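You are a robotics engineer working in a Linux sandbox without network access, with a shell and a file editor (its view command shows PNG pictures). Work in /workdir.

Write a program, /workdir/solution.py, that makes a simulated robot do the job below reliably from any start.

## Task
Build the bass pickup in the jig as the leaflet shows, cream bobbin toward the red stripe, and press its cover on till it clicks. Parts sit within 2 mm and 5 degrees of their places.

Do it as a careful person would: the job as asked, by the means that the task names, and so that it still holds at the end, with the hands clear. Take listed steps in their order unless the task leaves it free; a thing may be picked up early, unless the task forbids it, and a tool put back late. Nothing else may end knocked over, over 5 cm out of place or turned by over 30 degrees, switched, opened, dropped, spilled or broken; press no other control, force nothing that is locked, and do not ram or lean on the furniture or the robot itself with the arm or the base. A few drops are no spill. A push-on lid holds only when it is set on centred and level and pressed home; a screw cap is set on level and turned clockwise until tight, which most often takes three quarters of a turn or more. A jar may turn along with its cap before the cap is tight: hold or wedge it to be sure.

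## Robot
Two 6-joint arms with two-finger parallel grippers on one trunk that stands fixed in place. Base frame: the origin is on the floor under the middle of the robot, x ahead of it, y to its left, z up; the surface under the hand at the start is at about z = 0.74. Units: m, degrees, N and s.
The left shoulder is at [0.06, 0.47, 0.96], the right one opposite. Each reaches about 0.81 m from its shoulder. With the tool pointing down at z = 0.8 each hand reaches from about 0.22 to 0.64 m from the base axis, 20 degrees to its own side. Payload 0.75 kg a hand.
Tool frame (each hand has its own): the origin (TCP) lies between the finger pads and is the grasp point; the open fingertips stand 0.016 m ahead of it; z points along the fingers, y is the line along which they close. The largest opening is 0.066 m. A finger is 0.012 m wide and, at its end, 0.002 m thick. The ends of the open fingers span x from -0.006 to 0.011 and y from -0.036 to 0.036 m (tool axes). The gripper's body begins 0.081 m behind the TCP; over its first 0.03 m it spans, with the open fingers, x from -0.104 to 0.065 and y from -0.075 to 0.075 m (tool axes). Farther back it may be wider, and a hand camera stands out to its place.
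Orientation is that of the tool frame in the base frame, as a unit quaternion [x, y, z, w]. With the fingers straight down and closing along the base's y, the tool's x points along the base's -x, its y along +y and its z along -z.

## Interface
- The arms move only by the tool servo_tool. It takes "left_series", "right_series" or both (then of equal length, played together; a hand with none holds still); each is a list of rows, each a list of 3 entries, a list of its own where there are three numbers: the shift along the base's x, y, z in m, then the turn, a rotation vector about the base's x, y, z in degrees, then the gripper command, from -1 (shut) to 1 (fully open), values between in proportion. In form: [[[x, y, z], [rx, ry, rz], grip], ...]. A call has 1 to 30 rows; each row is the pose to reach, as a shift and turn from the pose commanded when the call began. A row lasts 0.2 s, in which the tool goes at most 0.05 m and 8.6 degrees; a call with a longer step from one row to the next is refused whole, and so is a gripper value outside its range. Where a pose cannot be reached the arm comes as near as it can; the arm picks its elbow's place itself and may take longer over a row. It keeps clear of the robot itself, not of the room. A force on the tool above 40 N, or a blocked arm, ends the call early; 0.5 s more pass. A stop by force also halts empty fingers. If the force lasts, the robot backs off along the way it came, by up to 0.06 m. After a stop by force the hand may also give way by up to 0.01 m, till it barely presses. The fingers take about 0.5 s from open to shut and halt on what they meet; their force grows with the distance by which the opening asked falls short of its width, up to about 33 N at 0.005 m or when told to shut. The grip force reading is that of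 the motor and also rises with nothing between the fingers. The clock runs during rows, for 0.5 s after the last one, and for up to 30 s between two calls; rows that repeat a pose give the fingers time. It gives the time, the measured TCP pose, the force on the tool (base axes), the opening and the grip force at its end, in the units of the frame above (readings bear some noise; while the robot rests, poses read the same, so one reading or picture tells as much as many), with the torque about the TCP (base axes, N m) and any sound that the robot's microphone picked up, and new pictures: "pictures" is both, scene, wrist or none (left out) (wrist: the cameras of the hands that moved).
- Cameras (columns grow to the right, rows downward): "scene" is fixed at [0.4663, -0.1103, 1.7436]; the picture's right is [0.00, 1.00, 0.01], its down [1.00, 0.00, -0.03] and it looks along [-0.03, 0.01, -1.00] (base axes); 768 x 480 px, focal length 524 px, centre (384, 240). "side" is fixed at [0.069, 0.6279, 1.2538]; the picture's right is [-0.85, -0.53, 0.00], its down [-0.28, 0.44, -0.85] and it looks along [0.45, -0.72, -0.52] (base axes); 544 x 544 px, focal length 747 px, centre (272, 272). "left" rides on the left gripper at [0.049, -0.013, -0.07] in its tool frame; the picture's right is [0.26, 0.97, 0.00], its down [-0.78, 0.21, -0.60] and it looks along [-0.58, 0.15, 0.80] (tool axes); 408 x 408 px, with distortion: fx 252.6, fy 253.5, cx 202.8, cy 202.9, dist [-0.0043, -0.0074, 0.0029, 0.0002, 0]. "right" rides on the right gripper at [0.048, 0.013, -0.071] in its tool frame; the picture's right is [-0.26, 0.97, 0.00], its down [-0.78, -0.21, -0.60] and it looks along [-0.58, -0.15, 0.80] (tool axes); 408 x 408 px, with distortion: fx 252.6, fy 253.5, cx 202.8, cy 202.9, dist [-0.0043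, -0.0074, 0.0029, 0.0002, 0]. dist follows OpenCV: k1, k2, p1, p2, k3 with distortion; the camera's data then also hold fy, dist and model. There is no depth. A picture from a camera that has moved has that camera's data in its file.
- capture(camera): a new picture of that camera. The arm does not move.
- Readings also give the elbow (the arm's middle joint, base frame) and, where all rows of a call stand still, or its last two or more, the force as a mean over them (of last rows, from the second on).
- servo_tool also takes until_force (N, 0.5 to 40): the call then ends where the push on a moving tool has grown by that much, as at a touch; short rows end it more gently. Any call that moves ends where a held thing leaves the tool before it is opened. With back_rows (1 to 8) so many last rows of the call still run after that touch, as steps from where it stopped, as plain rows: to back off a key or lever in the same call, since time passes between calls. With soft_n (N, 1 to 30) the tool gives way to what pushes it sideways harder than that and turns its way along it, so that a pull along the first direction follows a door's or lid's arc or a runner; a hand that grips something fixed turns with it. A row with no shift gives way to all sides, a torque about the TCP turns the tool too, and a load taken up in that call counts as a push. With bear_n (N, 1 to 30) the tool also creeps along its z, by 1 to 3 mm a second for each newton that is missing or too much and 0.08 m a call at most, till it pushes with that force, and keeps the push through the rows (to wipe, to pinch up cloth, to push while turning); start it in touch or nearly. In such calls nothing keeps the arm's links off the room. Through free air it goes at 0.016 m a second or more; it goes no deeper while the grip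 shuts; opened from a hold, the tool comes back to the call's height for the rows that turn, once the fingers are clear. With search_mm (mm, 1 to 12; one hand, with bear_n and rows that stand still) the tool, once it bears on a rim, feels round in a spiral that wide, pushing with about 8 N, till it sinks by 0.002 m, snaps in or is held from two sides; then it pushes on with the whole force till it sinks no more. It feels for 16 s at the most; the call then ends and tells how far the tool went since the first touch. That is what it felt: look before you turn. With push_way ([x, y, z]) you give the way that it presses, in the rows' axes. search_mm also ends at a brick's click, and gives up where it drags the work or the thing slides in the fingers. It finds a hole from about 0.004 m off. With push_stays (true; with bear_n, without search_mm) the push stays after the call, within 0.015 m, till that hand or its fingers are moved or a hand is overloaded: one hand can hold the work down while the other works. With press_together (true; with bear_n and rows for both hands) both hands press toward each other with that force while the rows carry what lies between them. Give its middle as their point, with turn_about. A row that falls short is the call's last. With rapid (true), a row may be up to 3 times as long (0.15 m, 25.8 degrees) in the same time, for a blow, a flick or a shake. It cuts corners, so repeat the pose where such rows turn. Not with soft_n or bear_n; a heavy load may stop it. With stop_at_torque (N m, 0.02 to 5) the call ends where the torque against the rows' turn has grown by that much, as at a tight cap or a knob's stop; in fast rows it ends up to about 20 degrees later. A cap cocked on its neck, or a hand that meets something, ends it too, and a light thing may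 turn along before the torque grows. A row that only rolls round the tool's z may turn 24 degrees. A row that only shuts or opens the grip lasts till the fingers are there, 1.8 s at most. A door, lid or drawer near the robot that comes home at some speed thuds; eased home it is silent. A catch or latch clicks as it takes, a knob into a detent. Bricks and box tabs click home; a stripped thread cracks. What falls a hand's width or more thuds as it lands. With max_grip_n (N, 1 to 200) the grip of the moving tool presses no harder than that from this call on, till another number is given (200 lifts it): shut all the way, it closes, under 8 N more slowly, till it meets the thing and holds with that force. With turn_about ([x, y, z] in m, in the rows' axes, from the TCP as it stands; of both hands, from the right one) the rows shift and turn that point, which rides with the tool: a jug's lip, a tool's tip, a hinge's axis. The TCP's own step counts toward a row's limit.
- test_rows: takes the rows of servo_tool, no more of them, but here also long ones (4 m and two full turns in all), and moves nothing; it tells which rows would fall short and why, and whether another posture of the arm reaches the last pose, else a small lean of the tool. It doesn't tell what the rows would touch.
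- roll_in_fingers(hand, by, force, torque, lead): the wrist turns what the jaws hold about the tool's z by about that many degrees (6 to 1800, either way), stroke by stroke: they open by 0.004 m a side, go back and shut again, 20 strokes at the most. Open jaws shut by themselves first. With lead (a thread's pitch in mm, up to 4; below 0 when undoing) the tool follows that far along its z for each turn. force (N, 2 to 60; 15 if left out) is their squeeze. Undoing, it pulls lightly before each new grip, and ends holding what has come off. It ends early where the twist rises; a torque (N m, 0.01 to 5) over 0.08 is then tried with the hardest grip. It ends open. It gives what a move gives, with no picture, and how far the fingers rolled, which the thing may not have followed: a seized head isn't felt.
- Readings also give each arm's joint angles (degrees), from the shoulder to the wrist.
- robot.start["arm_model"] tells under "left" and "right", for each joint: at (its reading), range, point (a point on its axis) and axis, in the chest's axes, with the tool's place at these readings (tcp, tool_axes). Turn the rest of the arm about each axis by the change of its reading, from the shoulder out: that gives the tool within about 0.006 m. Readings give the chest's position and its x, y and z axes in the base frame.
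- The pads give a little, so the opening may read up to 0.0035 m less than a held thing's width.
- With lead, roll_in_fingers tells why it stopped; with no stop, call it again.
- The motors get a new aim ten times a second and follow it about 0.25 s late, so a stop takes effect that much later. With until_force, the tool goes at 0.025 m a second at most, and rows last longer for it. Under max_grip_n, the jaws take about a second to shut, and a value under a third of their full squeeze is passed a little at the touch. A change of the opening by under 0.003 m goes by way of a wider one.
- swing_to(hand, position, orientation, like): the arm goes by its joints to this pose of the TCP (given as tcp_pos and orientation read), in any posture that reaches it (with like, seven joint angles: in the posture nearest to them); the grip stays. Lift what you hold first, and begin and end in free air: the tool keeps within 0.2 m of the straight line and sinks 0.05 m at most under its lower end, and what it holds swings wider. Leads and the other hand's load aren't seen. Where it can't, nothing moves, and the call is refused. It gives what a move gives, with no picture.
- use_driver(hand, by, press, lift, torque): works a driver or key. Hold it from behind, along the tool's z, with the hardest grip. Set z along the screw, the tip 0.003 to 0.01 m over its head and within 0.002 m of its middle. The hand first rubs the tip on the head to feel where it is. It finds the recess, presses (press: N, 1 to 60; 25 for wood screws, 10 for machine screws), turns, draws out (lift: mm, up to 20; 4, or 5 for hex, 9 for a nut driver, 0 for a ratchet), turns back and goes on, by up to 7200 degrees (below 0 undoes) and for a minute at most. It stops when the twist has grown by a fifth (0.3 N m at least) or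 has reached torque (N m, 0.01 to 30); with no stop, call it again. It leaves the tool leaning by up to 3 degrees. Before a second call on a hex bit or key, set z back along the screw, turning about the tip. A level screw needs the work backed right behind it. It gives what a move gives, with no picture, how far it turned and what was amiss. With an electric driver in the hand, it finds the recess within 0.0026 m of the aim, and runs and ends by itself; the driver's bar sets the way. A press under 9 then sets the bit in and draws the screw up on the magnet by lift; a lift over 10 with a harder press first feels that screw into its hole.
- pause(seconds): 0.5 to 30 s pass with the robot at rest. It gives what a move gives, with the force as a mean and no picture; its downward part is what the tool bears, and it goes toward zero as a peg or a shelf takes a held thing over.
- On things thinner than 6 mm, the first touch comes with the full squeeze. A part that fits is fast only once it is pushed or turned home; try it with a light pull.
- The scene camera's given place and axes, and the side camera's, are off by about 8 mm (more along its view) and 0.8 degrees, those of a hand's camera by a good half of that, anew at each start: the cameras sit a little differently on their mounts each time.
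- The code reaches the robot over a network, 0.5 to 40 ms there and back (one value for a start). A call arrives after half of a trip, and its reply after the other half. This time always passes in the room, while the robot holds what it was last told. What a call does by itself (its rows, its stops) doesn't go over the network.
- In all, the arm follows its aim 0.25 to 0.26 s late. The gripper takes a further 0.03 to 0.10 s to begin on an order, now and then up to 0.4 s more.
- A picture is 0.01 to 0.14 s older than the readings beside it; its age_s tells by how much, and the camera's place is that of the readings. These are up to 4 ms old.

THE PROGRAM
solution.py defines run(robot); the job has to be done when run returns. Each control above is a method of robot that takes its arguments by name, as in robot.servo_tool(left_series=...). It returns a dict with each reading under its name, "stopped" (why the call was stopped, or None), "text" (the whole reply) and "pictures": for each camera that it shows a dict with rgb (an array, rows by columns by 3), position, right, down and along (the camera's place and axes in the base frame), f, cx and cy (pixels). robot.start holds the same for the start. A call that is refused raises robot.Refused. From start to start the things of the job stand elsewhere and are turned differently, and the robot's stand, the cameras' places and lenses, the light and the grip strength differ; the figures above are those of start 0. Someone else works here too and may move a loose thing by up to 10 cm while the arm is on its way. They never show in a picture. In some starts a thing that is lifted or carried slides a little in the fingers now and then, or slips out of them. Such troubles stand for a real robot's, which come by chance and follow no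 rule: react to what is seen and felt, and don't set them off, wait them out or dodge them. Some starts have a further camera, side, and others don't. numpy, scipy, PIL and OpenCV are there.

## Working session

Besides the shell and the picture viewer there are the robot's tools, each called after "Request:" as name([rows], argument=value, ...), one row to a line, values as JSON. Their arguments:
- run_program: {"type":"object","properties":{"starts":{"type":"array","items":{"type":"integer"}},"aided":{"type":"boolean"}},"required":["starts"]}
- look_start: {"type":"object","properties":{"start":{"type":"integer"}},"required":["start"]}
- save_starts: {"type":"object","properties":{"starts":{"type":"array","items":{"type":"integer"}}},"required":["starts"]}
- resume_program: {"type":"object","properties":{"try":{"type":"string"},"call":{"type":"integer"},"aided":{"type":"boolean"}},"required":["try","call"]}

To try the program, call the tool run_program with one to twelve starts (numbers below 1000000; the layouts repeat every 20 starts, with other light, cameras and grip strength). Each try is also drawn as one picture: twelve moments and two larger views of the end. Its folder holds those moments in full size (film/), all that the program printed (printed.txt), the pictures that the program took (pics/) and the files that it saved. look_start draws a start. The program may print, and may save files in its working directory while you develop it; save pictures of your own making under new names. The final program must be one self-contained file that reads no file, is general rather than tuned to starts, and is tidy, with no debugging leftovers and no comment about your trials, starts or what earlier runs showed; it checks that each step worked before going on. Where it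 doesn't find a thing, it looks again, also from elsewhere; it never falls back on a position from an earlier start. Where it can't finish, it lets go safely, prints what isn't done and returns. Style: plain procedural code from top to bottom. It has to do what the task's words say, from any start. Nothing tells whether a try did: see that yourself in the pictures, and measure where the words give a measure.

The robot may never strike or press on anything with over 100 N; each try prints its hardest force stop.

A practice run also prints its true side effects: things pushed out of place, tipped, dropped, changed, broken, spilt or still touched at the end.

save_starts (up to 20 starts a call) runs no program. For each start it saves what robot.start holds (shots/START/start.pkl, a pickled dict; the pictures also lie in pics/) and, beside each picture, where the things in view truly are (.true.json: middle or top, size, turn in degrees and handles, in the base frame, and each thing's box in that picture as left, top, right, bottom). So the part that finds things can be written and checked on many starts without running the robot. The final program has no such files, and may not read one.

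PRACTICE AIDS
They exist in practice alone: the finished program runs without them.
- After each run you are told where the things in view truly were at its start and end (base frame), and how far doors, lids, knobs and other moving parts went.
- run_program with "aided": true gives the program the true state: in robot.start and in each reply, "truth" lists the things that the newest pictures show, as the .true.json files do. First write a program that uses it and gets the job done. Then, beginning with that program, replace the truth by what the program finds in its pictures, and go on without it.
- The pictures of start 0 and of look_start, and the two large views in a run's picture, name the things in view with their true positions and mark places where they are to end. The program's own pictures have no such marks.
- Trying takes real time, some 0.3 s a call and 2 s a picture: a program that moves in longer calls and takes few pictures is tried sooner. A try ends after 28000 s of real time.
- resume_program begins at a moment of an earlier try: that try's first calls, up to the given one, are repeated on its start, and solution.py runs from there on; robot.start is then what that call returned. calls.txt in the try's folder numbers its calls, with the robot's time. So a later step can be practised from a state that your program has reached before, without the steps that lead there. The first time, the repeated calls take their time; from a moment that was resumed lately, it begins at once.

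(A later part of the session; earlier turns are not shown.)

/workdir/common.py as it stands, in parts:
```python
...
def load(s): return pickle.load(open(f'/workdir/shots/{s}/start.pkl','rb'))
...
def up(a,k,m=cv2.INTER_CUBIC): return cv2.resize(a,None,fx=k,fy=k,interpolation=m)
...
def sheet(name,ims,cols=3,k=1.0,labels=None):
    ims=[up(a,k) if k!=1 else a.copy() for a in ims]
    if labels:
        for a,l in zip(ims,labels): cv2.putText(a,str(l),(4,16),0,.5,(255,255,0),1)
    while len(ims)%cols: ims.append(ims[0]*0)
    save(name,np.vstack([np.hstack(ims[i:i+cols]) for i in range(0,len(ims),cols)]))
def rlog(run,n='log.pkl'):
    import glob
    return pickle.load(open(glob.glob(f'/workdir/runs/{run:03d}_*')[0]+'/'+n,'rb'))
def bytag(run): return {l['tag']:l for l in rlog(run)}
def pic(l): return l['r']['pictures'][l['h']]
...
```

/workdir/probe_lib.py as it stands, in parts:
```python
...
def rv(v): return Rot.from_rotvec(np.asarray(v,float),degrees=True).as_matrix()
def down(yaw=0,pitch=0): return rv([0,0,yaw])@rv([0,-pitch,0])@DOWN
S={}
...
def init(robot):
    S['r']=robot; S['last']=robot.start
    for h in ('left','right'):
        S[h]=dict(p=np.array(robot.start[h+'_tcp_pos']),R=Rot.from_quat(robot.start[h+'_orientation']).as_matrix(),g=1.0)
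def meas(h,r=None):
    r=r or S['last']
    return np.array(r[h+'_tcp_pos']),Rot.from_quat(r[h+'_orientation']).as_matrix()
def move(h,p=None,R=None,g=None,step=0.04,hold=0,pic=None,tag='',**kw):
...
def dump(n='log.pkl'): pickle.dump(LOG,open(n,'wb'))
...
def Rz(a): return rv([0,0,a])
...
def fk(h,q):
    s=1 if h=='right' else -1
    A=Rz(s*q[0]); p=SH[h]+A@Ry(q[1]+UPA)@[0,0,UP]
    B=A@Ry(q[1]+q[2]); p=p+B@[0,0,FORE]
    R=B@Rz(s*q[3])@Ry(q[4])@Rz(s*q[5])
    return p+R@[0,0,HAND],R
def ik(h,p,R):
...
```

View /workdir/v/a.png

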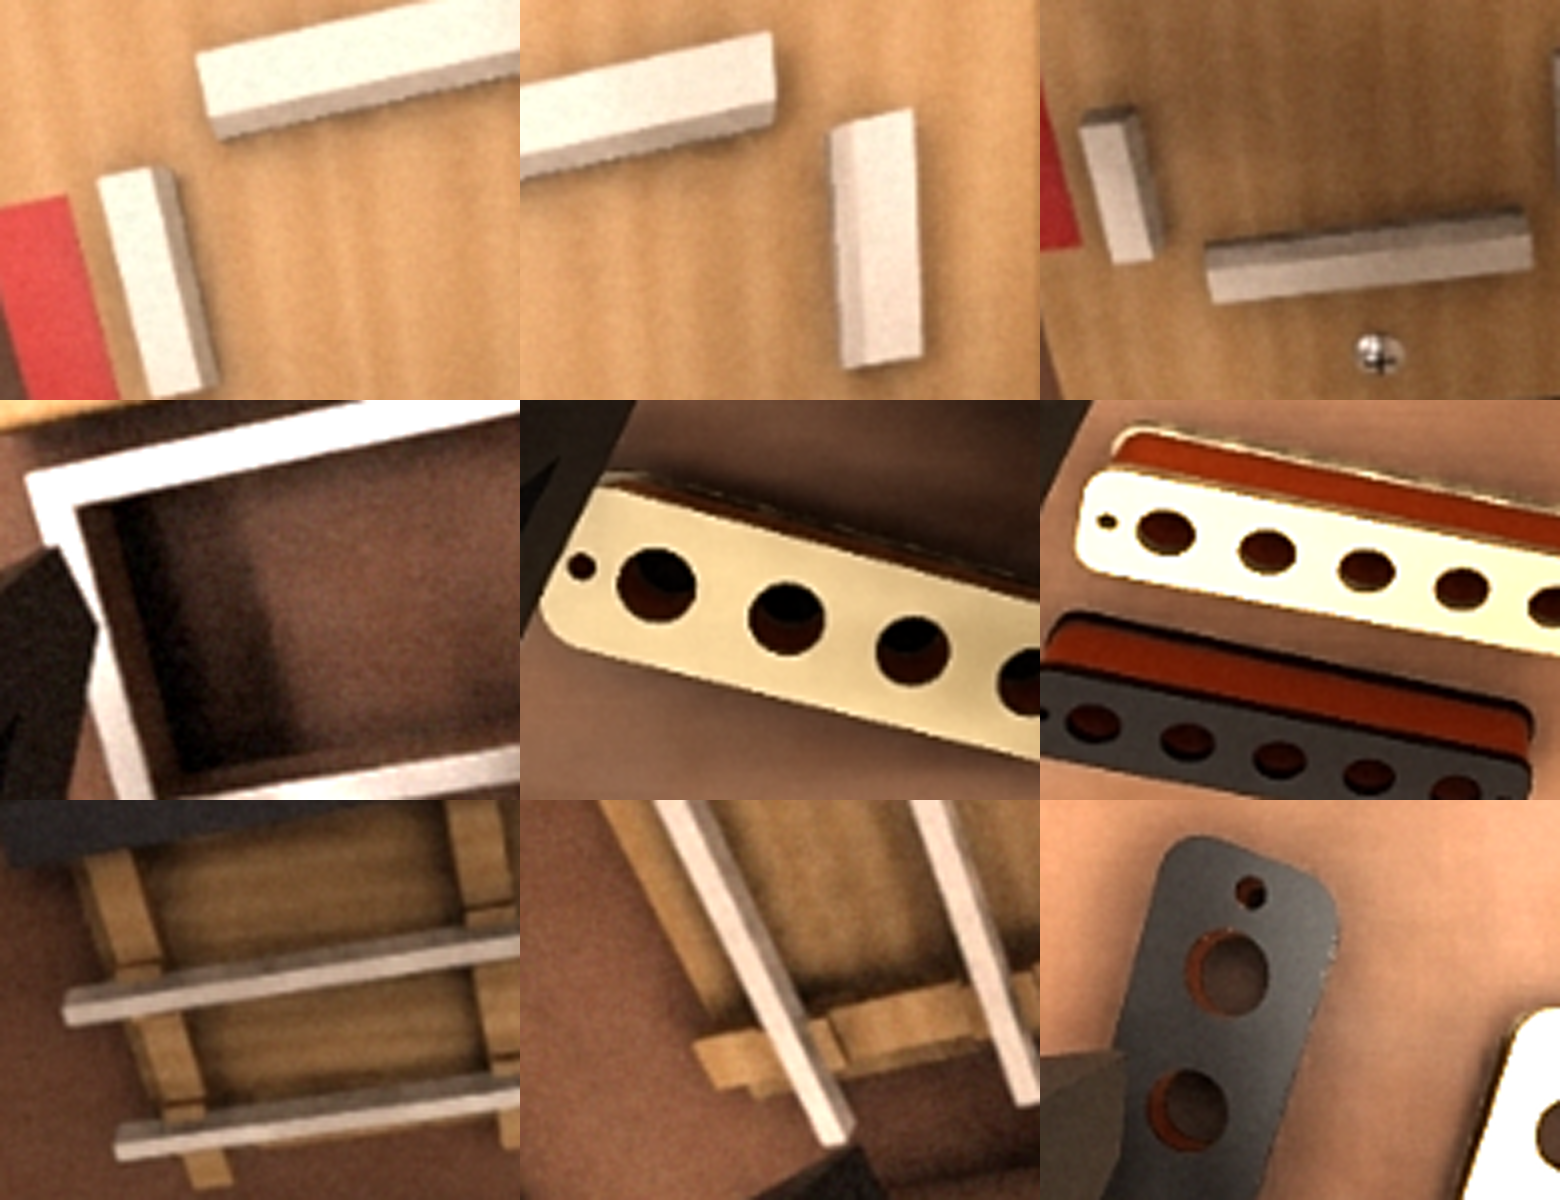

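View /workdir/v/b.png

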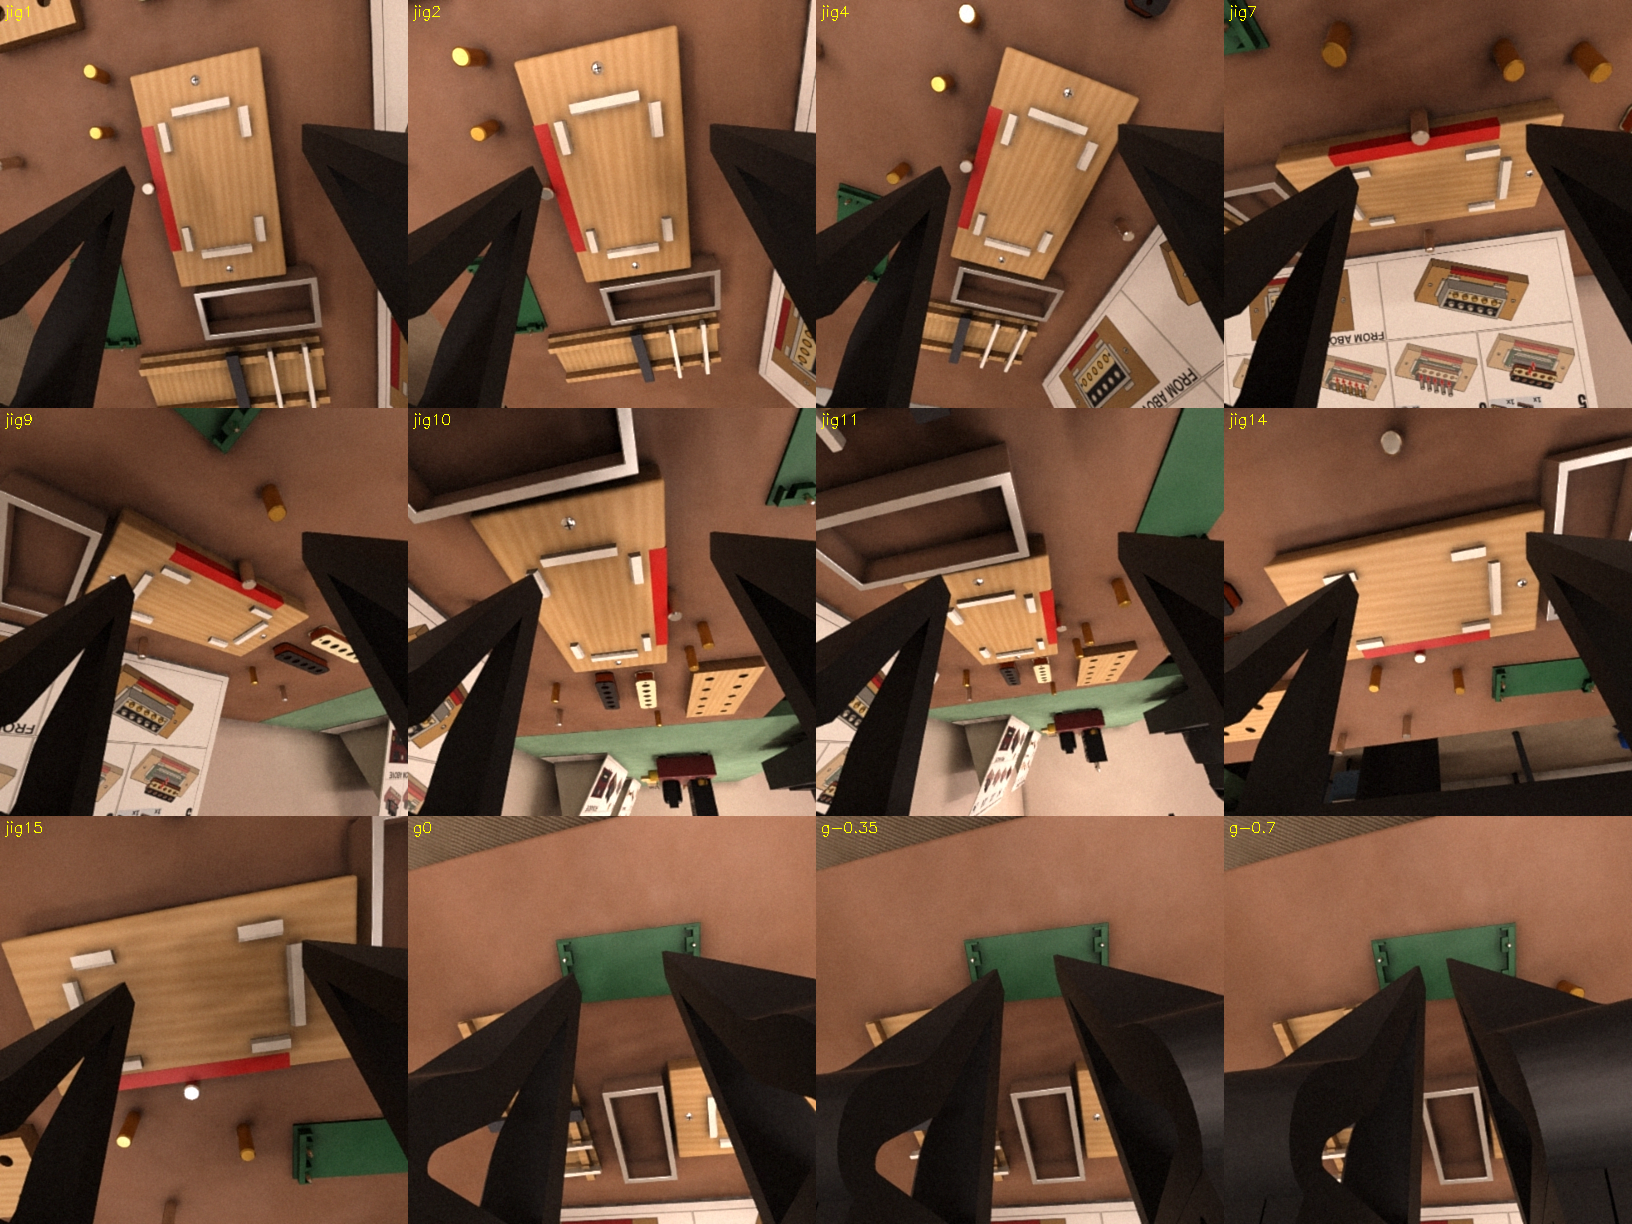

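```bash
cd /workdir; cat > vis0.py <<'E'
from common import *
from probe_lib import *
from scipy.optimize import least_squares
def T(p=(0,0,0),R=np.eye(3)):
    M=np.eye(4);M[:3,:3]=R;M[:3,3]=p;return M
def ap(M,P): return P@M[:3,:3].T+M[:3,3]
inv=np.linalg.inv
def campose(c):
    U,_,V=np.linalg.svd(np.stack([c['right'],c['down'],c['along']],1)); return T(c['position'],U@V)
def pix(c,P):
    z=np.maximum(P[...,2],1e-3);x=P[...,0]/z;y=P[...,1]/z
    if 'dist' in c:
        k1,k2,p1,p2,k3=c['dist']; r=np.minimum(x*x+y*y,3); s=1+k1*r+k2*r*r+k3*r**3
        x,y=x*s+2*p1*x*y+p2*(r+2*x*x), y*s+p1*(r+2*y*y)+2*p2*x*y
    return np.stack([c['f']*x+c['cx'],c.get('fy',c['f'])*y+c['cy']],-1)-0.5
def samp(img,uv):
    sh=uv.shape[:-1]; u=uv.reshape(-1,sh[-1],2).astype(np.float32)
    return cv2.remap(img,u[...,0],u[...,1],cv2.INTER_LINEAR,borderMode=cv2.BORDER_REPLICATE).reshape(*sh,*img.shape[2:])
def line(a,b,z,tone,drop=0,n=6,trim=1.2):
    a=np.array(a,float);b=np.array(b,float);L=np.linalg.norm(b-a);t=(b-a)/L
    s=np.linspace(trim,L-trim,n)
    return np.c_[(a+s[:,None]*t)/1000,np.full(n,z/1000),np.tile([t[1],-t[0],0,drop/1000,*tone],(n,1))]
def box(cx,cy,lx,ly,z,tone,drop=0,nx=6,ny=2,trim=1.2):
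    c=[(cx-lx/2,cy-ly/2),(cx+lx/2,cy-ly/2),(cx+lx/2,cy+ly/2),(cx-lx/2,cy+ly/2)]
    return np.vstack([line(c[i],c[(i+1)%4],z,tone,drop,(nx,ny)[i%2],trim) for i in range(4)])
def ring(cx,cy,d,z,tone,n=16):
    a=np.arange(n)*2*np.pi/n;c,s=np.cos(a),np.sin(a)
    return np.c_[(cx+c*d/2)/1000,(cy+s*d/2)/1000,np.full(n,z/1000),c,s,0*c,0*c,np.tile(tone,(n,1))]
def pts(E,M):
    eye=inv(M)[:3,3];P=E[:,:3].copy()
    P[:,2]-=E[:,6]*(((eye-P)*E[:,3:6]).sum(1)>0)
    return P
def uvn(c,E,M):
    P=pts(E,M);t=np.cross([0,0,1],E[:,3:6])
    uv=pix(c,ap(M,P));d=pix(c,ap(M,P+t*1e-4))-uv;n=np.c_[d[:,1],-d[:,0]];n/=np.linalg.norm(n,axis=1)[:,None]+1e-12
    n*=np.sign(((pix(c,ap(M,P+E[:,3:6]*1e-4))-uv)*n).sum(1))[:,None]
    return uv,n
def prep(c,dark=45):
    if 'lin' not in c:
        c['lin']=cv2.GaussianBlur(c['rgb'].astype(np.float32),(0,0),0.7); c['log']=np.log(c['lin']+25)
        d=(cv2.GaussianBlur(c['lin'],(0,0),1.5).max(2)<dark).astype(np.uint8)
        d=cv2.morphologyEx(d,cv2.MORPH_OPEN,np.ones((7,7)))
        n,lab,st,_=cv2.connectedComponentsWithStats(d)
        c['mask']=cv2.dilate(np.isin(lab,[i for i in range(1,n) if st[i,4]>5000]).astype(np.uint8),np.ones((11,11))).astype(np.float32)
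    return c
def search(c,E,M,L,thr=0.025):
    uv,n=uvn(c,E,M);s=np.arange(-L-1,L+1.01,0.5);t=np.c_[-n[:,1],n[:,0]]
    G=uv[:,None]+s[None,:,None]*n[:,None]
    pr=sum(samp(c['lin'],G+k*t[:,None]) for k in(-1,0,1))/3
    d=pr[:,:-2]-pr[:,2:]
    base=cv2.blur(pr,(13,1),borderType=cv2.BORDER_REPLICATE)[:,1:-1] if L>3 else pr.mean(1,keepdims=True)
    g=((d/(base+25))*E[:,None,7:10]).sum(2);s=s[1:-1]
    pk=(g[:,1:-1]>=g[:,:-2])&(g[:,1:-1]>g[:,2:])
    k=np.argmax(pk*g[:,1:-1]*np.exp(-.5*(s[1:-1]/L)**2),1)+1;i=np.arange(len(k))
    a,b,e=g[i,k-1],g[i,k],g[i,k+1];o=s[k]+0.25*(a-e)/np.minimum(a-2*b+e,-1e-9)
    vis=(uv>3).all(1)&(uv<np.array(c['rgb'].shape[1::-1])-4).all(1)&(samp(c['mask'],uv[None])[0]<.1)&(ap(M,E[:,:3])[:,2]>0.02)
    ok=vis&pk[i,k-1]&(b>thr)
    return uv+np.where(ok,o,0)[:,None]*n,n,ok,vis
def dT(x): return T(x[:3]/1000,rv(x[3:]))
def fit(c,E,M,Ls=(10,6,4,2.5,2.5),prior=np.array([30,30,30,10,10,10.])):
    M0=M;x=np.zeros(6)
    for L in Ls:
        q,n,ok,vis=search(c,E,M,L);P=pts(E,M)[ok]
        f=lambda x:np.r_[((pix(c,ap(M0@dT(x),P))-q[ok])*n[ok]).sum(1),x/prior*.5]
        r=least_squares(f,x,loss='cauchy',f_scale=L/5);x=r.x;M=M0@dT(x)
    e=r.fun[:-6]
    return M,(abs(e)<1).sum(),vis.sum(),np.median(abs(e)) if len(e) else 9
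def coarse(c,E,M,R=40):
    best=(-1e9,)
    img=cv2.GaussianBlur(c['log'],(0,0),1.5);gx=cv2.Sobel(img,-1,1,0)/8;gy=cv2.Sobel(img,-1,0,1)/8
    gx*=1-c['mask'][...,None];gy*=1-c['mask'][...,None]
    for g in(gx,gy): g[0]=g[-1]=0;g[:,0]=g[:,-1]=0
    o=np.stack(np.meshgrid(*[np.arange(-R,R+1,2.)]*2),-1).reshape(-1,2)
    for sc in(.92,.96,1,1.04,1.08):
      for a in(-4,-2,0,2,4):
        M1=M@T(R=Rz(a));M1[:3,3]*=sc
        uv,n=uvn(c,E,M1);G=uv[None]+o[:,None]
        g=-((samp(gx,G)*E[:,7:10]).sum(2)*n[:,0]+(samp(gy,G)*E[:,7:10]).sum(2)*n[:,1])
        s=np.clip(g,-.02,.05).sum(1);k=s.argmax()
        if s[k]>best[0]: best=(s[k],M1,uv+o[k])
    _,M1,q=best;P=pts(E,M1);w=((q>0)&(q<408)).all(1)
    r=least_squares(lambda x:np.r_[(pix(c,ap(M1@dT(x),P[w]))-q[w]).ravel(),x*.3],np.zeros(6))
    return M1@dT(r.x)
def draw(c,items,k=2):
    a=up(c['rgb'],k)
    for E,M in items:
        uv,n=uvn(c,E,M);q,_,ok,vis=search(c,E,M,2.5)
        for p,pq,o,v in zip(uv,q,ok,vis):
            if v: cv2.circle(a,tuple(int(round(16*((t+.5)*k-.5))) for t in p),16,(0,255,0) if o and np.linalg.norm(p-pq)<1 else (0,80,255),-1,cv2.LINE_AA,4)
    return a
WOOD=(0,1,0);WHITE=(-1,0,1);RED=(.7,-1,0)
JP=dict(L=167,W=89,ex=55,el=40,ew=6,sx=39,sy=28.5,sl=20,sw=6,h=4,rl=100,rw=10)
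def jig(L,W,ex,el,ew,sx,sy,sl,sw,h,rl,rw):
    E=[line((-L/2,-W/2),(L/2,-W/2),0,WOOD,n=30,trim=4),line((L/2,-W/2),(L/2,W/2),0,WOOD,n=16,trim=4),line((-L/2,W/2),(-L/2,-W/2),0,WOOD,n=16,trim=4),
       line((L/2,W/2),(rl/2,W/2),0,WOOD,n=6,trim=4),line((-rl/2,W/2),(-L/2,W/2),0,WOOD,n=6,trim=4),
       line((-rl/2,W/2-rw),(rl/2,W/2-rw),0,RED,n=25),line((rl/2,W/2-rw),(rl/2,W/2),0,RED,n=4,trim=2),line((-rl/2,W/2),(-rl/2,W/2-rw),0,RED,n=4,trim=2)]
    for s in(-1,1):
        E.append(box(s*ex,0,ew,el,h,WHITE,h,2,12,1.8))
        for t in(-1,1): E.append(box(s*sx,t*sy,sl,sw,h,WHITE,h,6,2,1.8))
    return np.vstack(E)
def bundle(fn,par,views,free,its=3,L=3):
    par=dict(par)
    for it in range(its):
        E=fn(**par);obs=[search(c,E,M,L) for c,M in views]
        def f(x):
            E=fn(**{**par,**dict(zip(free,x))});o=[]
            for i,((c,M),(q,n,ok,vis)) in enumerate(zip(views,obs)):
                y=x[len(free)+6*i:][:6];M1=M@dT(y)
                o+=[((pix(c,ap(M1,pts(E,M)[ok]))-q[ok])*n[ok]).sum(1),y*.01]
            return np.concatenate(o)
        r=least_squares(f,np.r_[[par[k] for k in free],np.zeros(6*len(views))],loss='cauchy',f_scale=.5 if it else 1,max_nfev=12)
        par.update(zip(free,r.x));views=[(c,M@dT(r.x[len(free)+6*i:][:6])) for i,(c,M) in enumerate(views)]
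        print({k:round(float(v),2) for k,v in par.items()},np.median(abs(r.fun)).round(3),(abs(r.fun)<1).mean().round(3))
    return par,views
E
cat > t1.py <<'E'
from vis0 import *
TT=bytag(4);W=T([.472,-.147,.76],Rz(90));E=jig(**JP);V=[]
for i in range(18):
    c=prep(pic(TT[f'jig{i}']));M=coarse(c,E[::2],inv(campose(c))@W);M,*o=fit(c,E,M);print(i,o);V.append((c,M))
par,V=bundle(jig,JP,V,[k for k in JP if k!='L'],4)
E=jig(**par)
for c,M in V:
    X=campose(c)@M;print(X[:3,3].round(4),Rot.from_matrix(X[:3,:3]@Rz(-90)).as_rotvec(degrees=True).round(2))
sheet('a',[draw(c,[(E,M)],1) for c,M in V[:16]],4)
pickle.dump((par,[M for c,M in V]),open('jig4.pkl','wb'))
E
time python3 t1.py
```

```text
0 [np.int64(156), np.int64(220), np.float64(0.49054455493759047)]
1 [np.int64(159), np.int64(227), np.float64(0.3356614444992607)]
2 [np.int64(179), np.int64(227), np.float64(0.3561541722248918)]
3 [np.int64(149), np.int64(197), np.float64(0.3894229443065805)]
4 [np.int64(168), np.int64(223), np.float64(0.3792586295305706)]
5 [np.int64(162), np.int64(199), np.float64(0.44084677239711795)]
6 [np.int64(157), np.int64(187), np.float64(0.31083043029932284)]
7 [np.int64(143), np.int64(169), np.float64(0.34407588137437517)]
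8 [np.int64(168), np.int64(206), np.float64(0.3042209095601298)]
9 [np.int64(158), np.int64(196), np.float64(0.3164853712603791)]
10 [np.int64(156), np.int64(212), np.float64(0.37120269674935313)]
11 [np.int64(150), np.int64(207), np.float64(0.41149488586960836)]
12 [np.int64(176), np.int64(222), np.float64(0.35235838864796154)]
13 [np.int64(135), np.int64(186), np.float64(0.5337494922540198)]
14 [np.int64(130), np.int64(170), np.float64(0.3668456587294846)]
15 [np.int64(110), np.int64(160), np.float64(0.3305071365890412)]
16 [np.int64(143), np.int64(181), np.float64(0.35331721644818664)]
17 [np.int64(181), np.int64(227), np.float64(0.2547582645678395)]
{'L': 167.0, 'W': 88.27, 'ex': 54.64, 'el': 39.62, 'ew': 5.79, 'sx': 39.67, 'sy': 28.42, 'sl': 19.66, 'sw': 5.76, 'h': 4.19, 'rl': 99.06, 'rw': 8.69} 0.257 0.877
{'L': 167.0, 'W': 88.18, 'ex': 54.65, 'el': 39.69, 'ew': 5.78, 'sx': 39.74, 'sy': 28.51, 'sl': 19.71, 'sw': 5.57, 'h': 4.25, 'rl': 99.06, 'rw': 8.46} 0.203 0.854
{'L': 167.0, 'W': 88.15, 'ex': 54.66, 'el': 39.69, 'ew': 5.77, 'sx': 39.73, 'sy': 28.52, 'sl': 19.74, 'sw': 5.53, 'h': 4.25, 'rl': 99.03, 'rw': 8.46} 0.201 0.854
{'L': 167.0, 'W': 88.15, 'ex': 54.67, 'el': 39.7, 'ew': 5.75, 'sx': 39.72, 'sy': 28.52, 'sl': 19.74, 'sw': 5.52, 'h': 4.26, 'rl': 99.02, 'rw': 8.46} 0.196 0.854
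[ 0.4801 -0.1386  0.7625] [ 1.69  3.3  -3.67]
[ 0.4767 -0.1375  0.7633] [ 1.69  3.1  -3.54]
[ 0.477  -0.1389  0.7617] [ 1.23  2.5  -3.91]
[ 0.4811 -0.1404  0.7612] [ 1.38  3.1  -3.98]
[ 0.4729 -0.1382  0.7618] [ 1.4   3.44 -3.76]
[ 0.471  -0.1424  0.7581] [ 0.89  2.92 -4.22]
[ 0.4709 -0.1475  0.7549] [ 0.75  3.02 -4.62]
[ 0.4719 -0.1467  0.7547] [ 0.87  2.95 -4.69]
[ 0.4704 -0.1542  0.7522] [ 0.85  2.51 -4.73]
[ 0.4714 -0.1497  0.7539] [ 0.24  4.1  -4.34]
[ 0.4749 -0.1469  0.759 ] [ 0.19  3.99 -3.73]
[ 0.478  -0.1453  0.7599] [ 0.72  4.18 -3.25]
[ 0.4737 -0.1487  0.7594] [-0.24  3.66 -4.05]
[ 0.4776 -0.1482  0.7628] [-1.31  1.65 -3.72]
[ 0.4798 -0.145   0.7624] [-0.24  1.83 -3.87]
[ 0.4814 -0.1505  0.76  ] [ 0.    1.37 -4.86]
[ 0.4802 -0.1486  0.7607] [ 0.3   1.37 -4.75]
[ 0.476  -0.1483  0.7624] [-0.52  2.4  -3.97]
real	0m35.971s
user	0m41.152s
sys	0m1.679s
```

View /workdir/v/a.png

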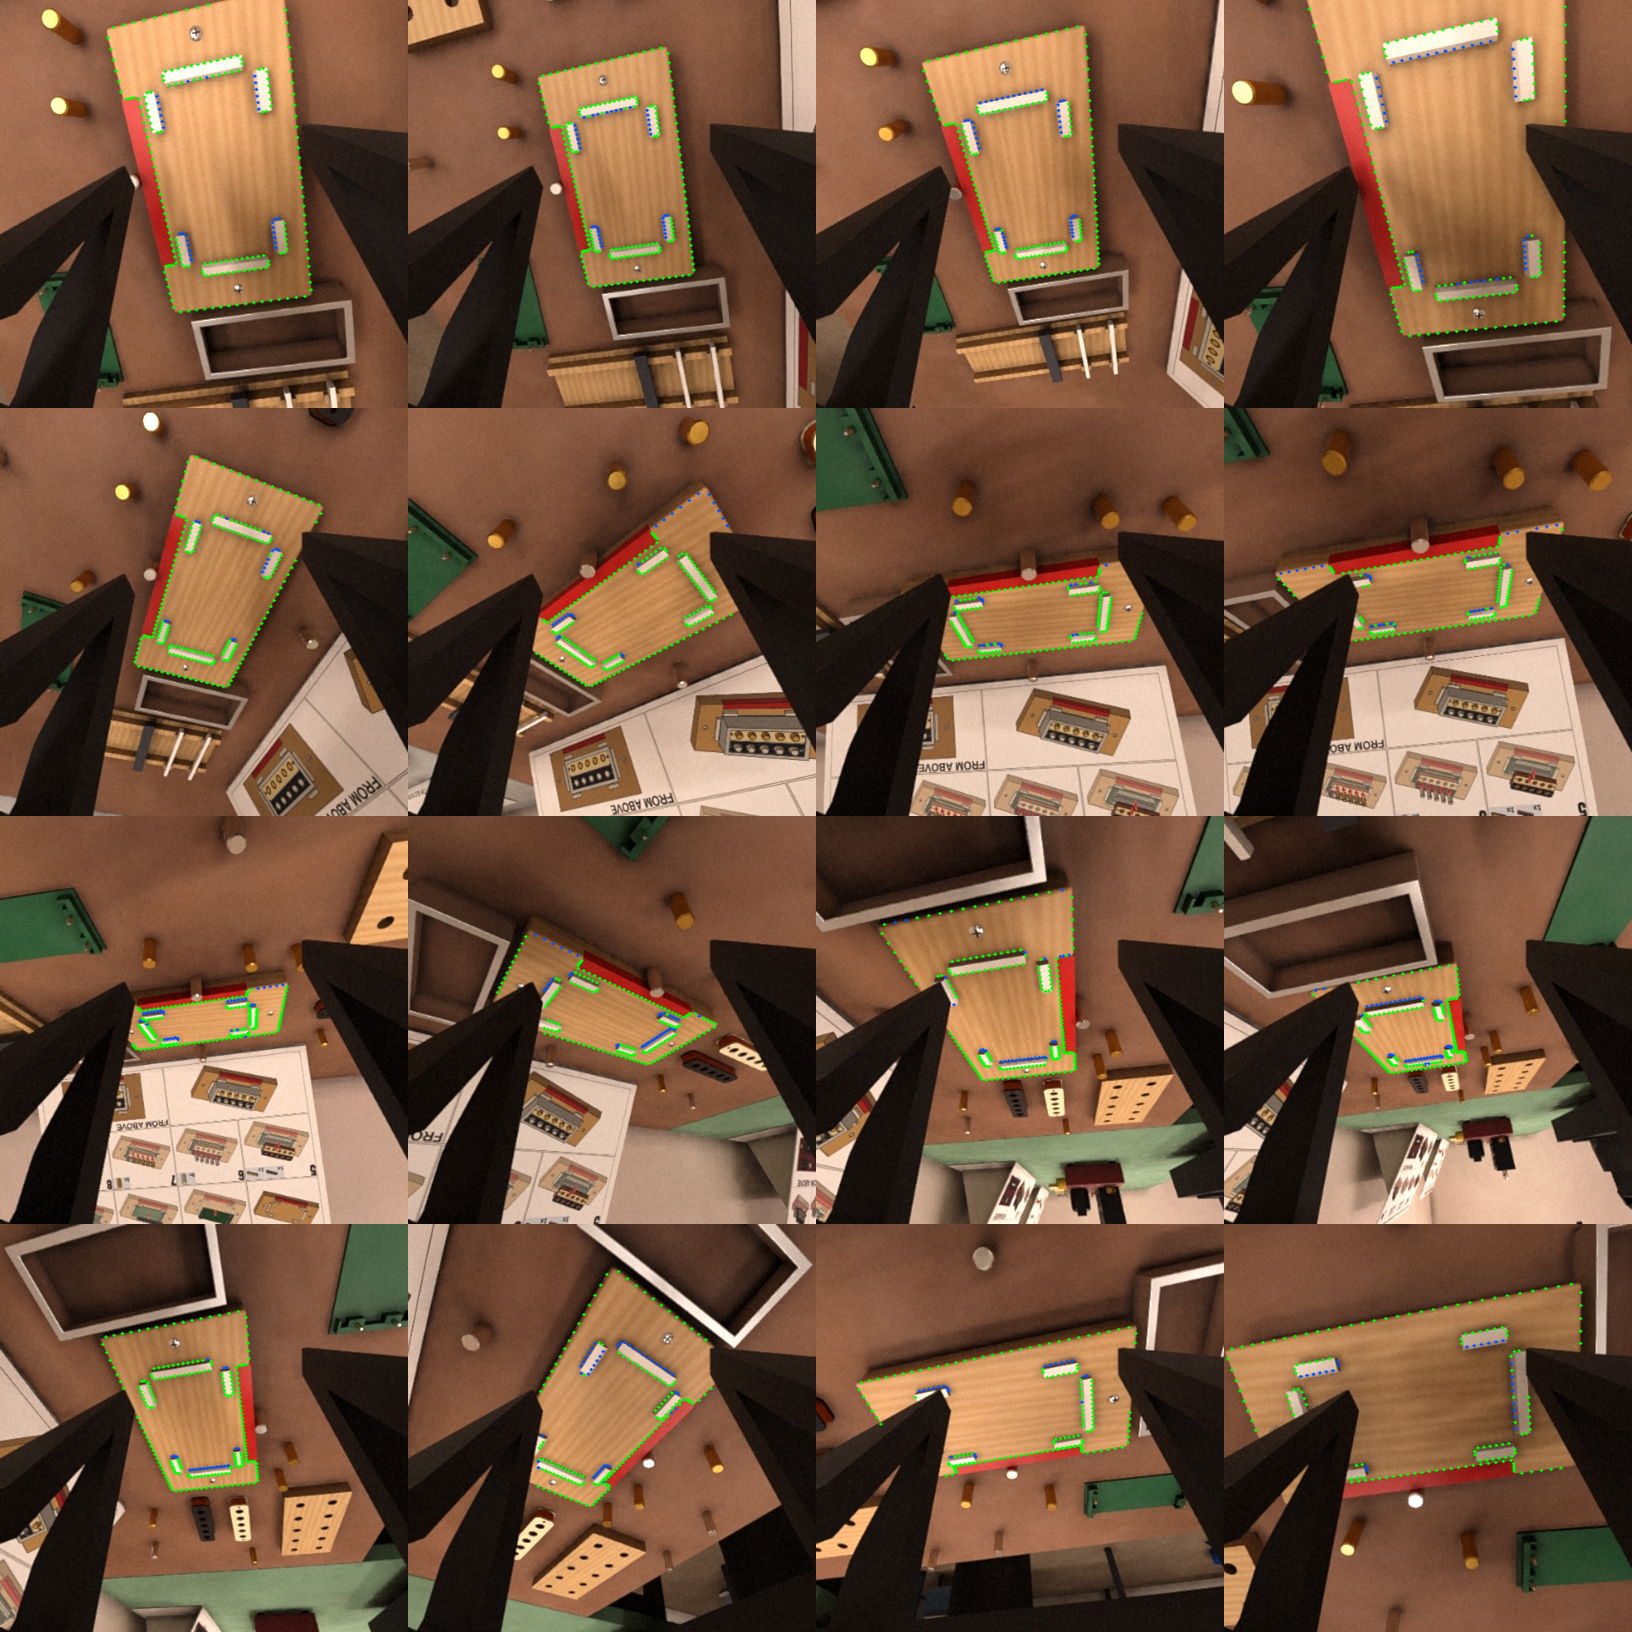

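```bash
cd /workdir; cat probe_lib.py > solution.py; cat >> solution.py <<'E'
def run(robot):
    init(robot)
    move('left',[0.25,0.35,1.0],down(0))
    h='right'
    move(h,[0.45,-0.16,0.9],down(-90,-25))
    move(h,[0.475,-0.135,0.835],down(-90,-25),pic='wrist',tag='s')
    q0=ik(h,S[h]['p'],S[h]['R'])
    for i in range(5): move(h,hold=5,tag='rest')
    for j,amp in enumerate([1.0,2.0,2.5,2.5,2.5,2.5]):
        seq=list(np.linspace(0,1,6)[1:])+list(np.linspace(1,-1,15)[1:])+list(np.linspace(-1,1,15)[1:])+[0]
        for k,a in enumerate(seq):
            q=q0.copy(); q[j]+=a*amp
            move(h,*fk(h,q),pic='wrist',tag=f'j{j}_{k}')
    dump()
E
```

```text
(no output)
```

Request:
run_program(starts=[17])

```text
start 17: the program ran to its end; ended at 168 s after 212 calls; force stops 0; side effects: none; picture: runs/005_start17/film.png
truly, at the start (base frame, m): pickup base plate middle [0.35, -0.243, 0.748], turned -93.0 degrees; ferrite bar middle [0.466, -0.345, 0.757], turned -87.0 degrees; spacer strip middle [0.501, -0.343, 0.757], turned -87.0 degrees; spacer strip middle [0.532, -0.342, 0.757], turned -87.0 degrees; cream bobbin middle [0.457, 0.042, 0.746], turned 89.0 degrees; gold pole piece middle [0.379, -0.16, 0.752], turned 132.0 degrees; gold pole piece middle [0.446, 0.15, 0.752], turned -128.0 degrees; gold pole piece middle [0.4, -0.087, 0.752], turned 159.0 degrees; gold pole piece middle [0.408, -0.048, 0.752], turned -140.0 degrees; gold pole piece middle [0.564, 0.006, 0.752], turned 124.0 degrees; black bobbin middle [0.504, 0.035, 0.746], turned 86.0 degrees; silver pole piece middle [0.592, 0.101, 0.752], turned 146.0 degrees; silver pole piece middle [0.568, -0.15, 0.752], turned -31.0 degrees; silver pole piece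 middle [0.294, -0.01, 0.752], turned -103.0 degrees; silver pole piece middle [0.313, -0.095, 0.752], turned -175.0 degrees; silver pole piece middle [0.427, -0.134, 0.752], turned -108.0 degrees
truly, at the end (base frame, m): pickup base plate middle [0.35, -0.243, 0.748], turned -93.0 degrees; ferrite bar middle [0.466, -0.345, 0.757], turned -87.0 degrees; spacer strip middle [0.501, -0.343, 0.757], turned -87.0 degrees; spacer strip middle [0.532, -0.342, 0.757], turned -87.0 degrees; cream bobbin middle [0.457, 0.042, 0.746], turned 89.0 degrees; gold pole piece middle [0.379, -0.16, 0.752], turned 132.0 degrees; gold pole piece middle [0.446, 0.15, 0.752], turned -128.0 degrees; gold pole piece middle [0.4, -0.087, 0.752], turned 159.0 degrees; gold pole piece middle [0.408, -0.048, 0.752], turned -140.0 degrees; gold pole piece middle [0.564, 0.006, 0.752], turned 124.0 degrees; black bobbin middle [0.504, 0.035, 0.746], turned 86.0 degrees; silver pole piece middle [0.592, 0.101, 0.752], turned 146.0 degrees; silver pole piece middle [0.568, -0.15, 0.752], turned -31.0 degrees; silver pole piece middle [0.294, -0.01, 0.752], turned -103.0 degrees; silver pole piece middle [0.313, -0.095, 0.752], turned -175.0 degrees; silver pole piece middle [0.427, -0.134, 0.752], turned -108.0 degrees
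 0.0, 84.2, 26.4, 50.0, 104.3] None
j5_20 right t 158.6 cmd [ 0.475 -0.135  0.835] err mm [-4.1 -2.5 -6.8] rot [-1.83  0.59 -0.25] F [2.0, 1.3, 0.0] w 0.066 0.0 q [31.6, 36.6, 0.0, 84.2, 26.4, 50.0, 104.7] None
j5_21 right t 159.3 cmd [ 0.475 -0.135  0.835] err mm [-4.1 -2.5 -6.9] rot [-1.75  0.59 -0.22] F [1.3, 0.9, -0.1] w 0.066 0.0 q [31.6, 36.6, 0.0, 84.2, 26.3, 50.0, 105.0] None
j5_22 right t 160.1 cmd [ 0.475 -0.135  0.835] err mm [-4.1 -2.6 -6.9] rot [-1.91  0.52 -0.21] F [1.1, -0.5, -0.6] w 0.066 0.1 q [31.6, 36.6, 0.0, 84.2, 26.3, 50.0, 105.4] None
j5_23 right t 160.8 cmd [ 0.475 -0.135  0.835] err mm [-4.1 -2.6 -6.9] rot [-1.92  0.42 -0.13] F [1.8, -0.1, 0.2] w 0.066 0.0 q [31.6, 36.6, 0.0, 84.2, 26.3, 50.0, 105.6] None
j5_24 right t 161.6 cmd [ 0.475 -0.135  0.835] err mm [-4.1 -2.6 -6.9] rot [-1.92  0.47  0.08] F [2.2, 0.6, 0.0] w 0.066 0.0 q [31.6, 36.6, 0.0, 84.3, 26.3, 50.0, 105.8] None
j5_25 right t 162.3 cmd [ 0.475 -0.135  0.835] err mm [-4.1 -2.6 -6.9] rot [-1.92  0.4   0.09] F [0.6, 0.2, 0.0] w 0.066 0.1 q [31.6, 36.6, 0.0, 84.3, 26.3, 50.0, 106.2] None
j5_26 right t 163.1 cmd [ 0.475 -0.135  0.835] err mm [-4.2 -2.5 -6.9] rot [-1.9   0.53 -0.11] F [-0.3, -0.8, 0.6] w 0.066 0.1 q [31.7, 36.6, 0.0, 84.3, 26.2, 50.0, 106.7] None
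j5_27 right t 163.8 cmd [ 0.475 -0.135  0.835] err mm [-4.2 -2.4 -6.9] rot [-1.92  0.47 -0.17] F [1.7, 0.5, 0.0] w 0.066 0.1 q [31.7, 36.6, 0.0, 84.3, 26.2, 50.0, 107.1] None
j5_28 right t 164.5 cmd [ 0.475 -0.135  0.835] err mm [-4.2 -2.4 -6.9] rot [-1.9   0.35  0.07] F [1.0, 0.1, 0.0] w 0.066 0.1 q [31.7, 36.6, 0.0, 84.3, 26.2, 50.0, 107.3] None
j5_29 right t 165.3 cmd [ 0.475 -0.135  0.835] err mm [-4.2 -2.4 -7. ] rot [-1.82  0.35  0.1 ] F [1.2, 0.3, 0.4] w 0.066 0.0 q [31.7, 36.6, 0.0, 84.3, 26.2, 50.0, 107.6] None
j5_30 right t 166.0 cmd [ 0.475 -0.135  0.835] err mm [-4.2 -2.  -6.7] rot [-1.66  0.43  0.14] F [-1.1, -0.4, 0.0] w 0.066 0.1 q [31.6, 36.6, 0.0, 84.3, 26.5, 50.0, 107.8] None
j5_31 right t 166.8 cmd [ 0.475 -0.135  0.835] err mm [-4.3 -3.2 -7.2] rot [-2.05  0.51 -0.14] F [-0.8, -0.6, -0.2] w 0.066 0.0 q [31.6, 36.6, 0.0, 84.2, 26.0, 50.1, 108.8] None
j5_32 right t 167.6 cmd [ 0.475 -0.135  0.835] err mm [-4.3 -3.1 -7.1] rot [-2.05  0.56  0.06] F [0.3, 0.2, 0.6] w 0.066 0.0 q [31.7, 36.6, 0.0, 84.2, 26.0, 50.1, 108.9] None
j5_33 right t 168.3 cmd [ 0.475 -0.135  0.835] err mm [-4.5 -2.4 -7.1] rot [-1.84  0.77 -0.49] F [-2.6, -0.2, -0.5] w 0.066 0.0 q [31.7, 36.6, 0.0, 84.2, 26.2, 50.1, 106.8] None
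```

```bash
cd /workdir; python3 -c "import matplotlib; print(matplotlib.__version__)"; cat >> vis0.py <<'E'
LUM=(.2,.4,.4)
JP=dict(L=168.5,W=89,eo=58,ei=52.2,el=40,sx=40.1,so=31.6,si=26,sl=20,h=4.2,rl=100,rw=8.5,eb=52,sb=25.5)
def jig(L,W,eo,ei,el,sx,so,si,sl,h,rl,rw,eb,sb):
    E=[line((-L/2,-W/2),(L/2,-W/2),0,WOOD,n=30,trim=4),line((L/2,-W/2),(L/2,W/2),0,WOOD,n=16,trim=4),line((-L/2,W/2),(-L/2,-W/2),0,WOOD,n=16,trim=4),
       line((L/2,W/2),(rl/2,W/2),0,WOOD,n=6,trim=4),line((-rl/2,W/2),(-L/2,W/2),0,WOOD,n=6,trim=4),
       line((-rl/2,W/2-rw),(rl/2,W/2-rw),0,RED,n=25),line((rl/2,W/2-rw),(rl/2,W/2),0,RED,n=4,trim=2),line((-rl/2,W/2),(-rl/2,W/2-rw),0,RED,n=4,trim=2)]
    for s in(-1,1):
        E.append(box(s*(eo+ei)/2,0,eo-ei,el,h,(-.3,0,1),0,2,12,1.8))
        for t in(-1,1): E.append(box(s*sx,t*(so+si)/2,sl,so-si,h,(-.3,0,1),0,6,2,1.8))
    return np.vstack(E)
_search=search
def search(c,E,M,L,thr=0.025):
    q,n,ok,vis=_search(c,E,M,L,thr)
    eye=inv(M)[:3,3];bad=(E[:,7]==-.3)&(((eye-E[:,:3])*E[:,3:6]).sum(1)>0.002)
    return q,n,ok&~bad,vis&~bad
E
cat > t2.py <<'E'
from vis0 import *
TT=bytag(4);par,Ms=pickle.load(open('jig4.pkl','rb'))
V=[(prep(pic(TT[f'jig{i}'])),Ms[i]) for i in range(18)]
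par,V=bundle(jig,JP,V,[k for k in JP if k not in('L','eb','sb')],3)
pickle.dump((par,[M for c,M in V]),open('jig4b.pkl','wb'))
E=jig(**par)
X=campose(V[0][0])@V[0][1];out=[]
for l in rlog(5):
    if not l['r'].get('pictures'): continue
    c=prep(pic(l));M,*o=fit(c,E,inv(campose(c))@X,(6,3,2.5));X=campose(c)@M
    out.append((l['tag'],ik('right',l['p'],l['R']),np.delete(l['r']['right_joint angles'],2),T(*meas('right',l['r'])),campose(c),M,o,l['r']['right_wrist_force']+l['r']['right_moment']))
    del c['lin'],c['log'],c['mask']
pickle.dump(out,open('r5.pkl','wb'))
E
time python3 t2.py; head -9 runs/005_start17/printed.txt
```

```text
{'L': 168.5, 'W': 88.62, 'eo': 57.88, 'ei': 52.53, 'el': 40.07, 'sx': 39.89, 'so': 31.45, 'si': 25.82, 'sl': 20.04, 'h': 4.33, 'rl': 99.63, 'rw': 8.55, 'eb': 52.0, 'sb': 25.5} 0.164 0.983
{'L': 168.5, 'W': 88.95, 'eo': 58.0, 'ei': 52.45, 'el': 40.22, 'sx': 39.89, 'so': 31.55, 'si': 26.15, 'sl': 20.24, 'h': 4.42, 'rl': 99.8, 'rw': 8.51, 'eb': 52.0, 'sb': 25.5} 0.114 0.97
{'L': 168.5, 'W': 88.95, 'eo': 58.0, 'ei': 52.45, 'el': 40.22, 'sx': 39.89, 'so': 31.55, 'si': 26.15, 'sl': 20.23, 'h': 4.43, 'rl': 99.81, 'rw': 8.5, 'eb': 52.0, 'sb': 25.5} 0.109 0.972
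 left t 2.4 cmd [0.25 0.35 1.  ] err mm [0.  1.5 8.7] rot [-0.57  0.46  0.  ] F [4.5, -2.3, 1.9] w 0.066 0.0 q [31.3, -24.7, 0.0, 124.1, 0.8, 80.8, 31.0] None
 right t 5.3 cmd [ 0.45 -0.16  0.9 ] err mm [-1.6  0.1  6.4] rot [-1.09 -0.69  0.51] F [0.0, 1.2, 2.8] w 0.066 0.0 q [30.6, 23.7, 0.0, 90.2, 24.7, 55.5, 107.8] None
s right t 6.2 cmd [ 0.475 -0.135  0.835] err mm [-5.1 -3.8  1.5] rot [-1.57  0.31 -0.26] F [-5.7, -2.8, 1.2] w 0.066 0.1 q [31.5, 35.3, 0.0, 84.8, 26.2, 50.4, 106.6] None
rest right t 8.0 cmd [ 0.475 -0.135  0.835] err mm [-4.1 -3.1  0.8] rot [-1.57  0.31 -0.26] F [-6.1, -4.0, 0.5] w 0.066 0.2 q [31.6, 35.6, 0.0, 84.5, 26.3, 50.3, 106.6] None
rest right t 9.7 cmd [ 0.475 -0.135  0.835] err mm [-3.7 -2.7  1.1] rot [-1.51  0.21 -0.2 ] F [-5.3, -2.6, 0.7] w 0.066 0.1 q [31.6, 35.6, 0.0, 84.4, 26.3, 50.3, 106.6] None
rest right t 11.4 cmd [ 0.475 -0.135  0.835] err mm [-3.4 -2.2  1.3] rot [-1.51  0.05 -0.24] F [-4.0, -2.6, 1.6] w 0.066 0.0 q [31.6, 35.6, 0.0, 84.3, 26.3, 50.3, 106.6] None
rest right t 13.2 cmd [ 0.475 -0.135  0.835] err mm [-3.1 -1.9  1.4] rot [-1.43  0.13 -0.22] F [-4.1, -2.2, 0.3] w 0.066 0.0 q [31.6, 35.7, 0.0, 84.2, 26.3, 50.3, 106.6] None
rest right t 14.9 cmd [ 0.475 -0.135  0.835] err mm [-2.9 -1.7  1.4] rot [-1.41 -0.01 -0.33] F [-4.2, -2.6, 1.3] w 0.066 0.0 q [31.6, 35.7, 0.0, 84.2, 26.3, 50.2, 106.6] None
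j0_0 right t 15.6 cmd [ 0.4738 -0.1336  0.835 ] err mm [-1.9 -2.1  1.4] rot [-1.43 -0.03 -0.45] F [-0.3, -0.4, 1.5] w 0.066 0.1 q [31.7, 35.7, 0.0, 84.2, 26.3, 50.1, 106.6] NoneTraceback (most recent call last):
  File "<string>", line 1, in <module>
    import matplotlib; print(matplotlib.__version__)
    ^^^^^^^^^^^^^^^^^
ModuleNotFoundError: No module named 'matplotlib'

real	0m17.504s
user	0m19.197s
sys	0m0.913s
```

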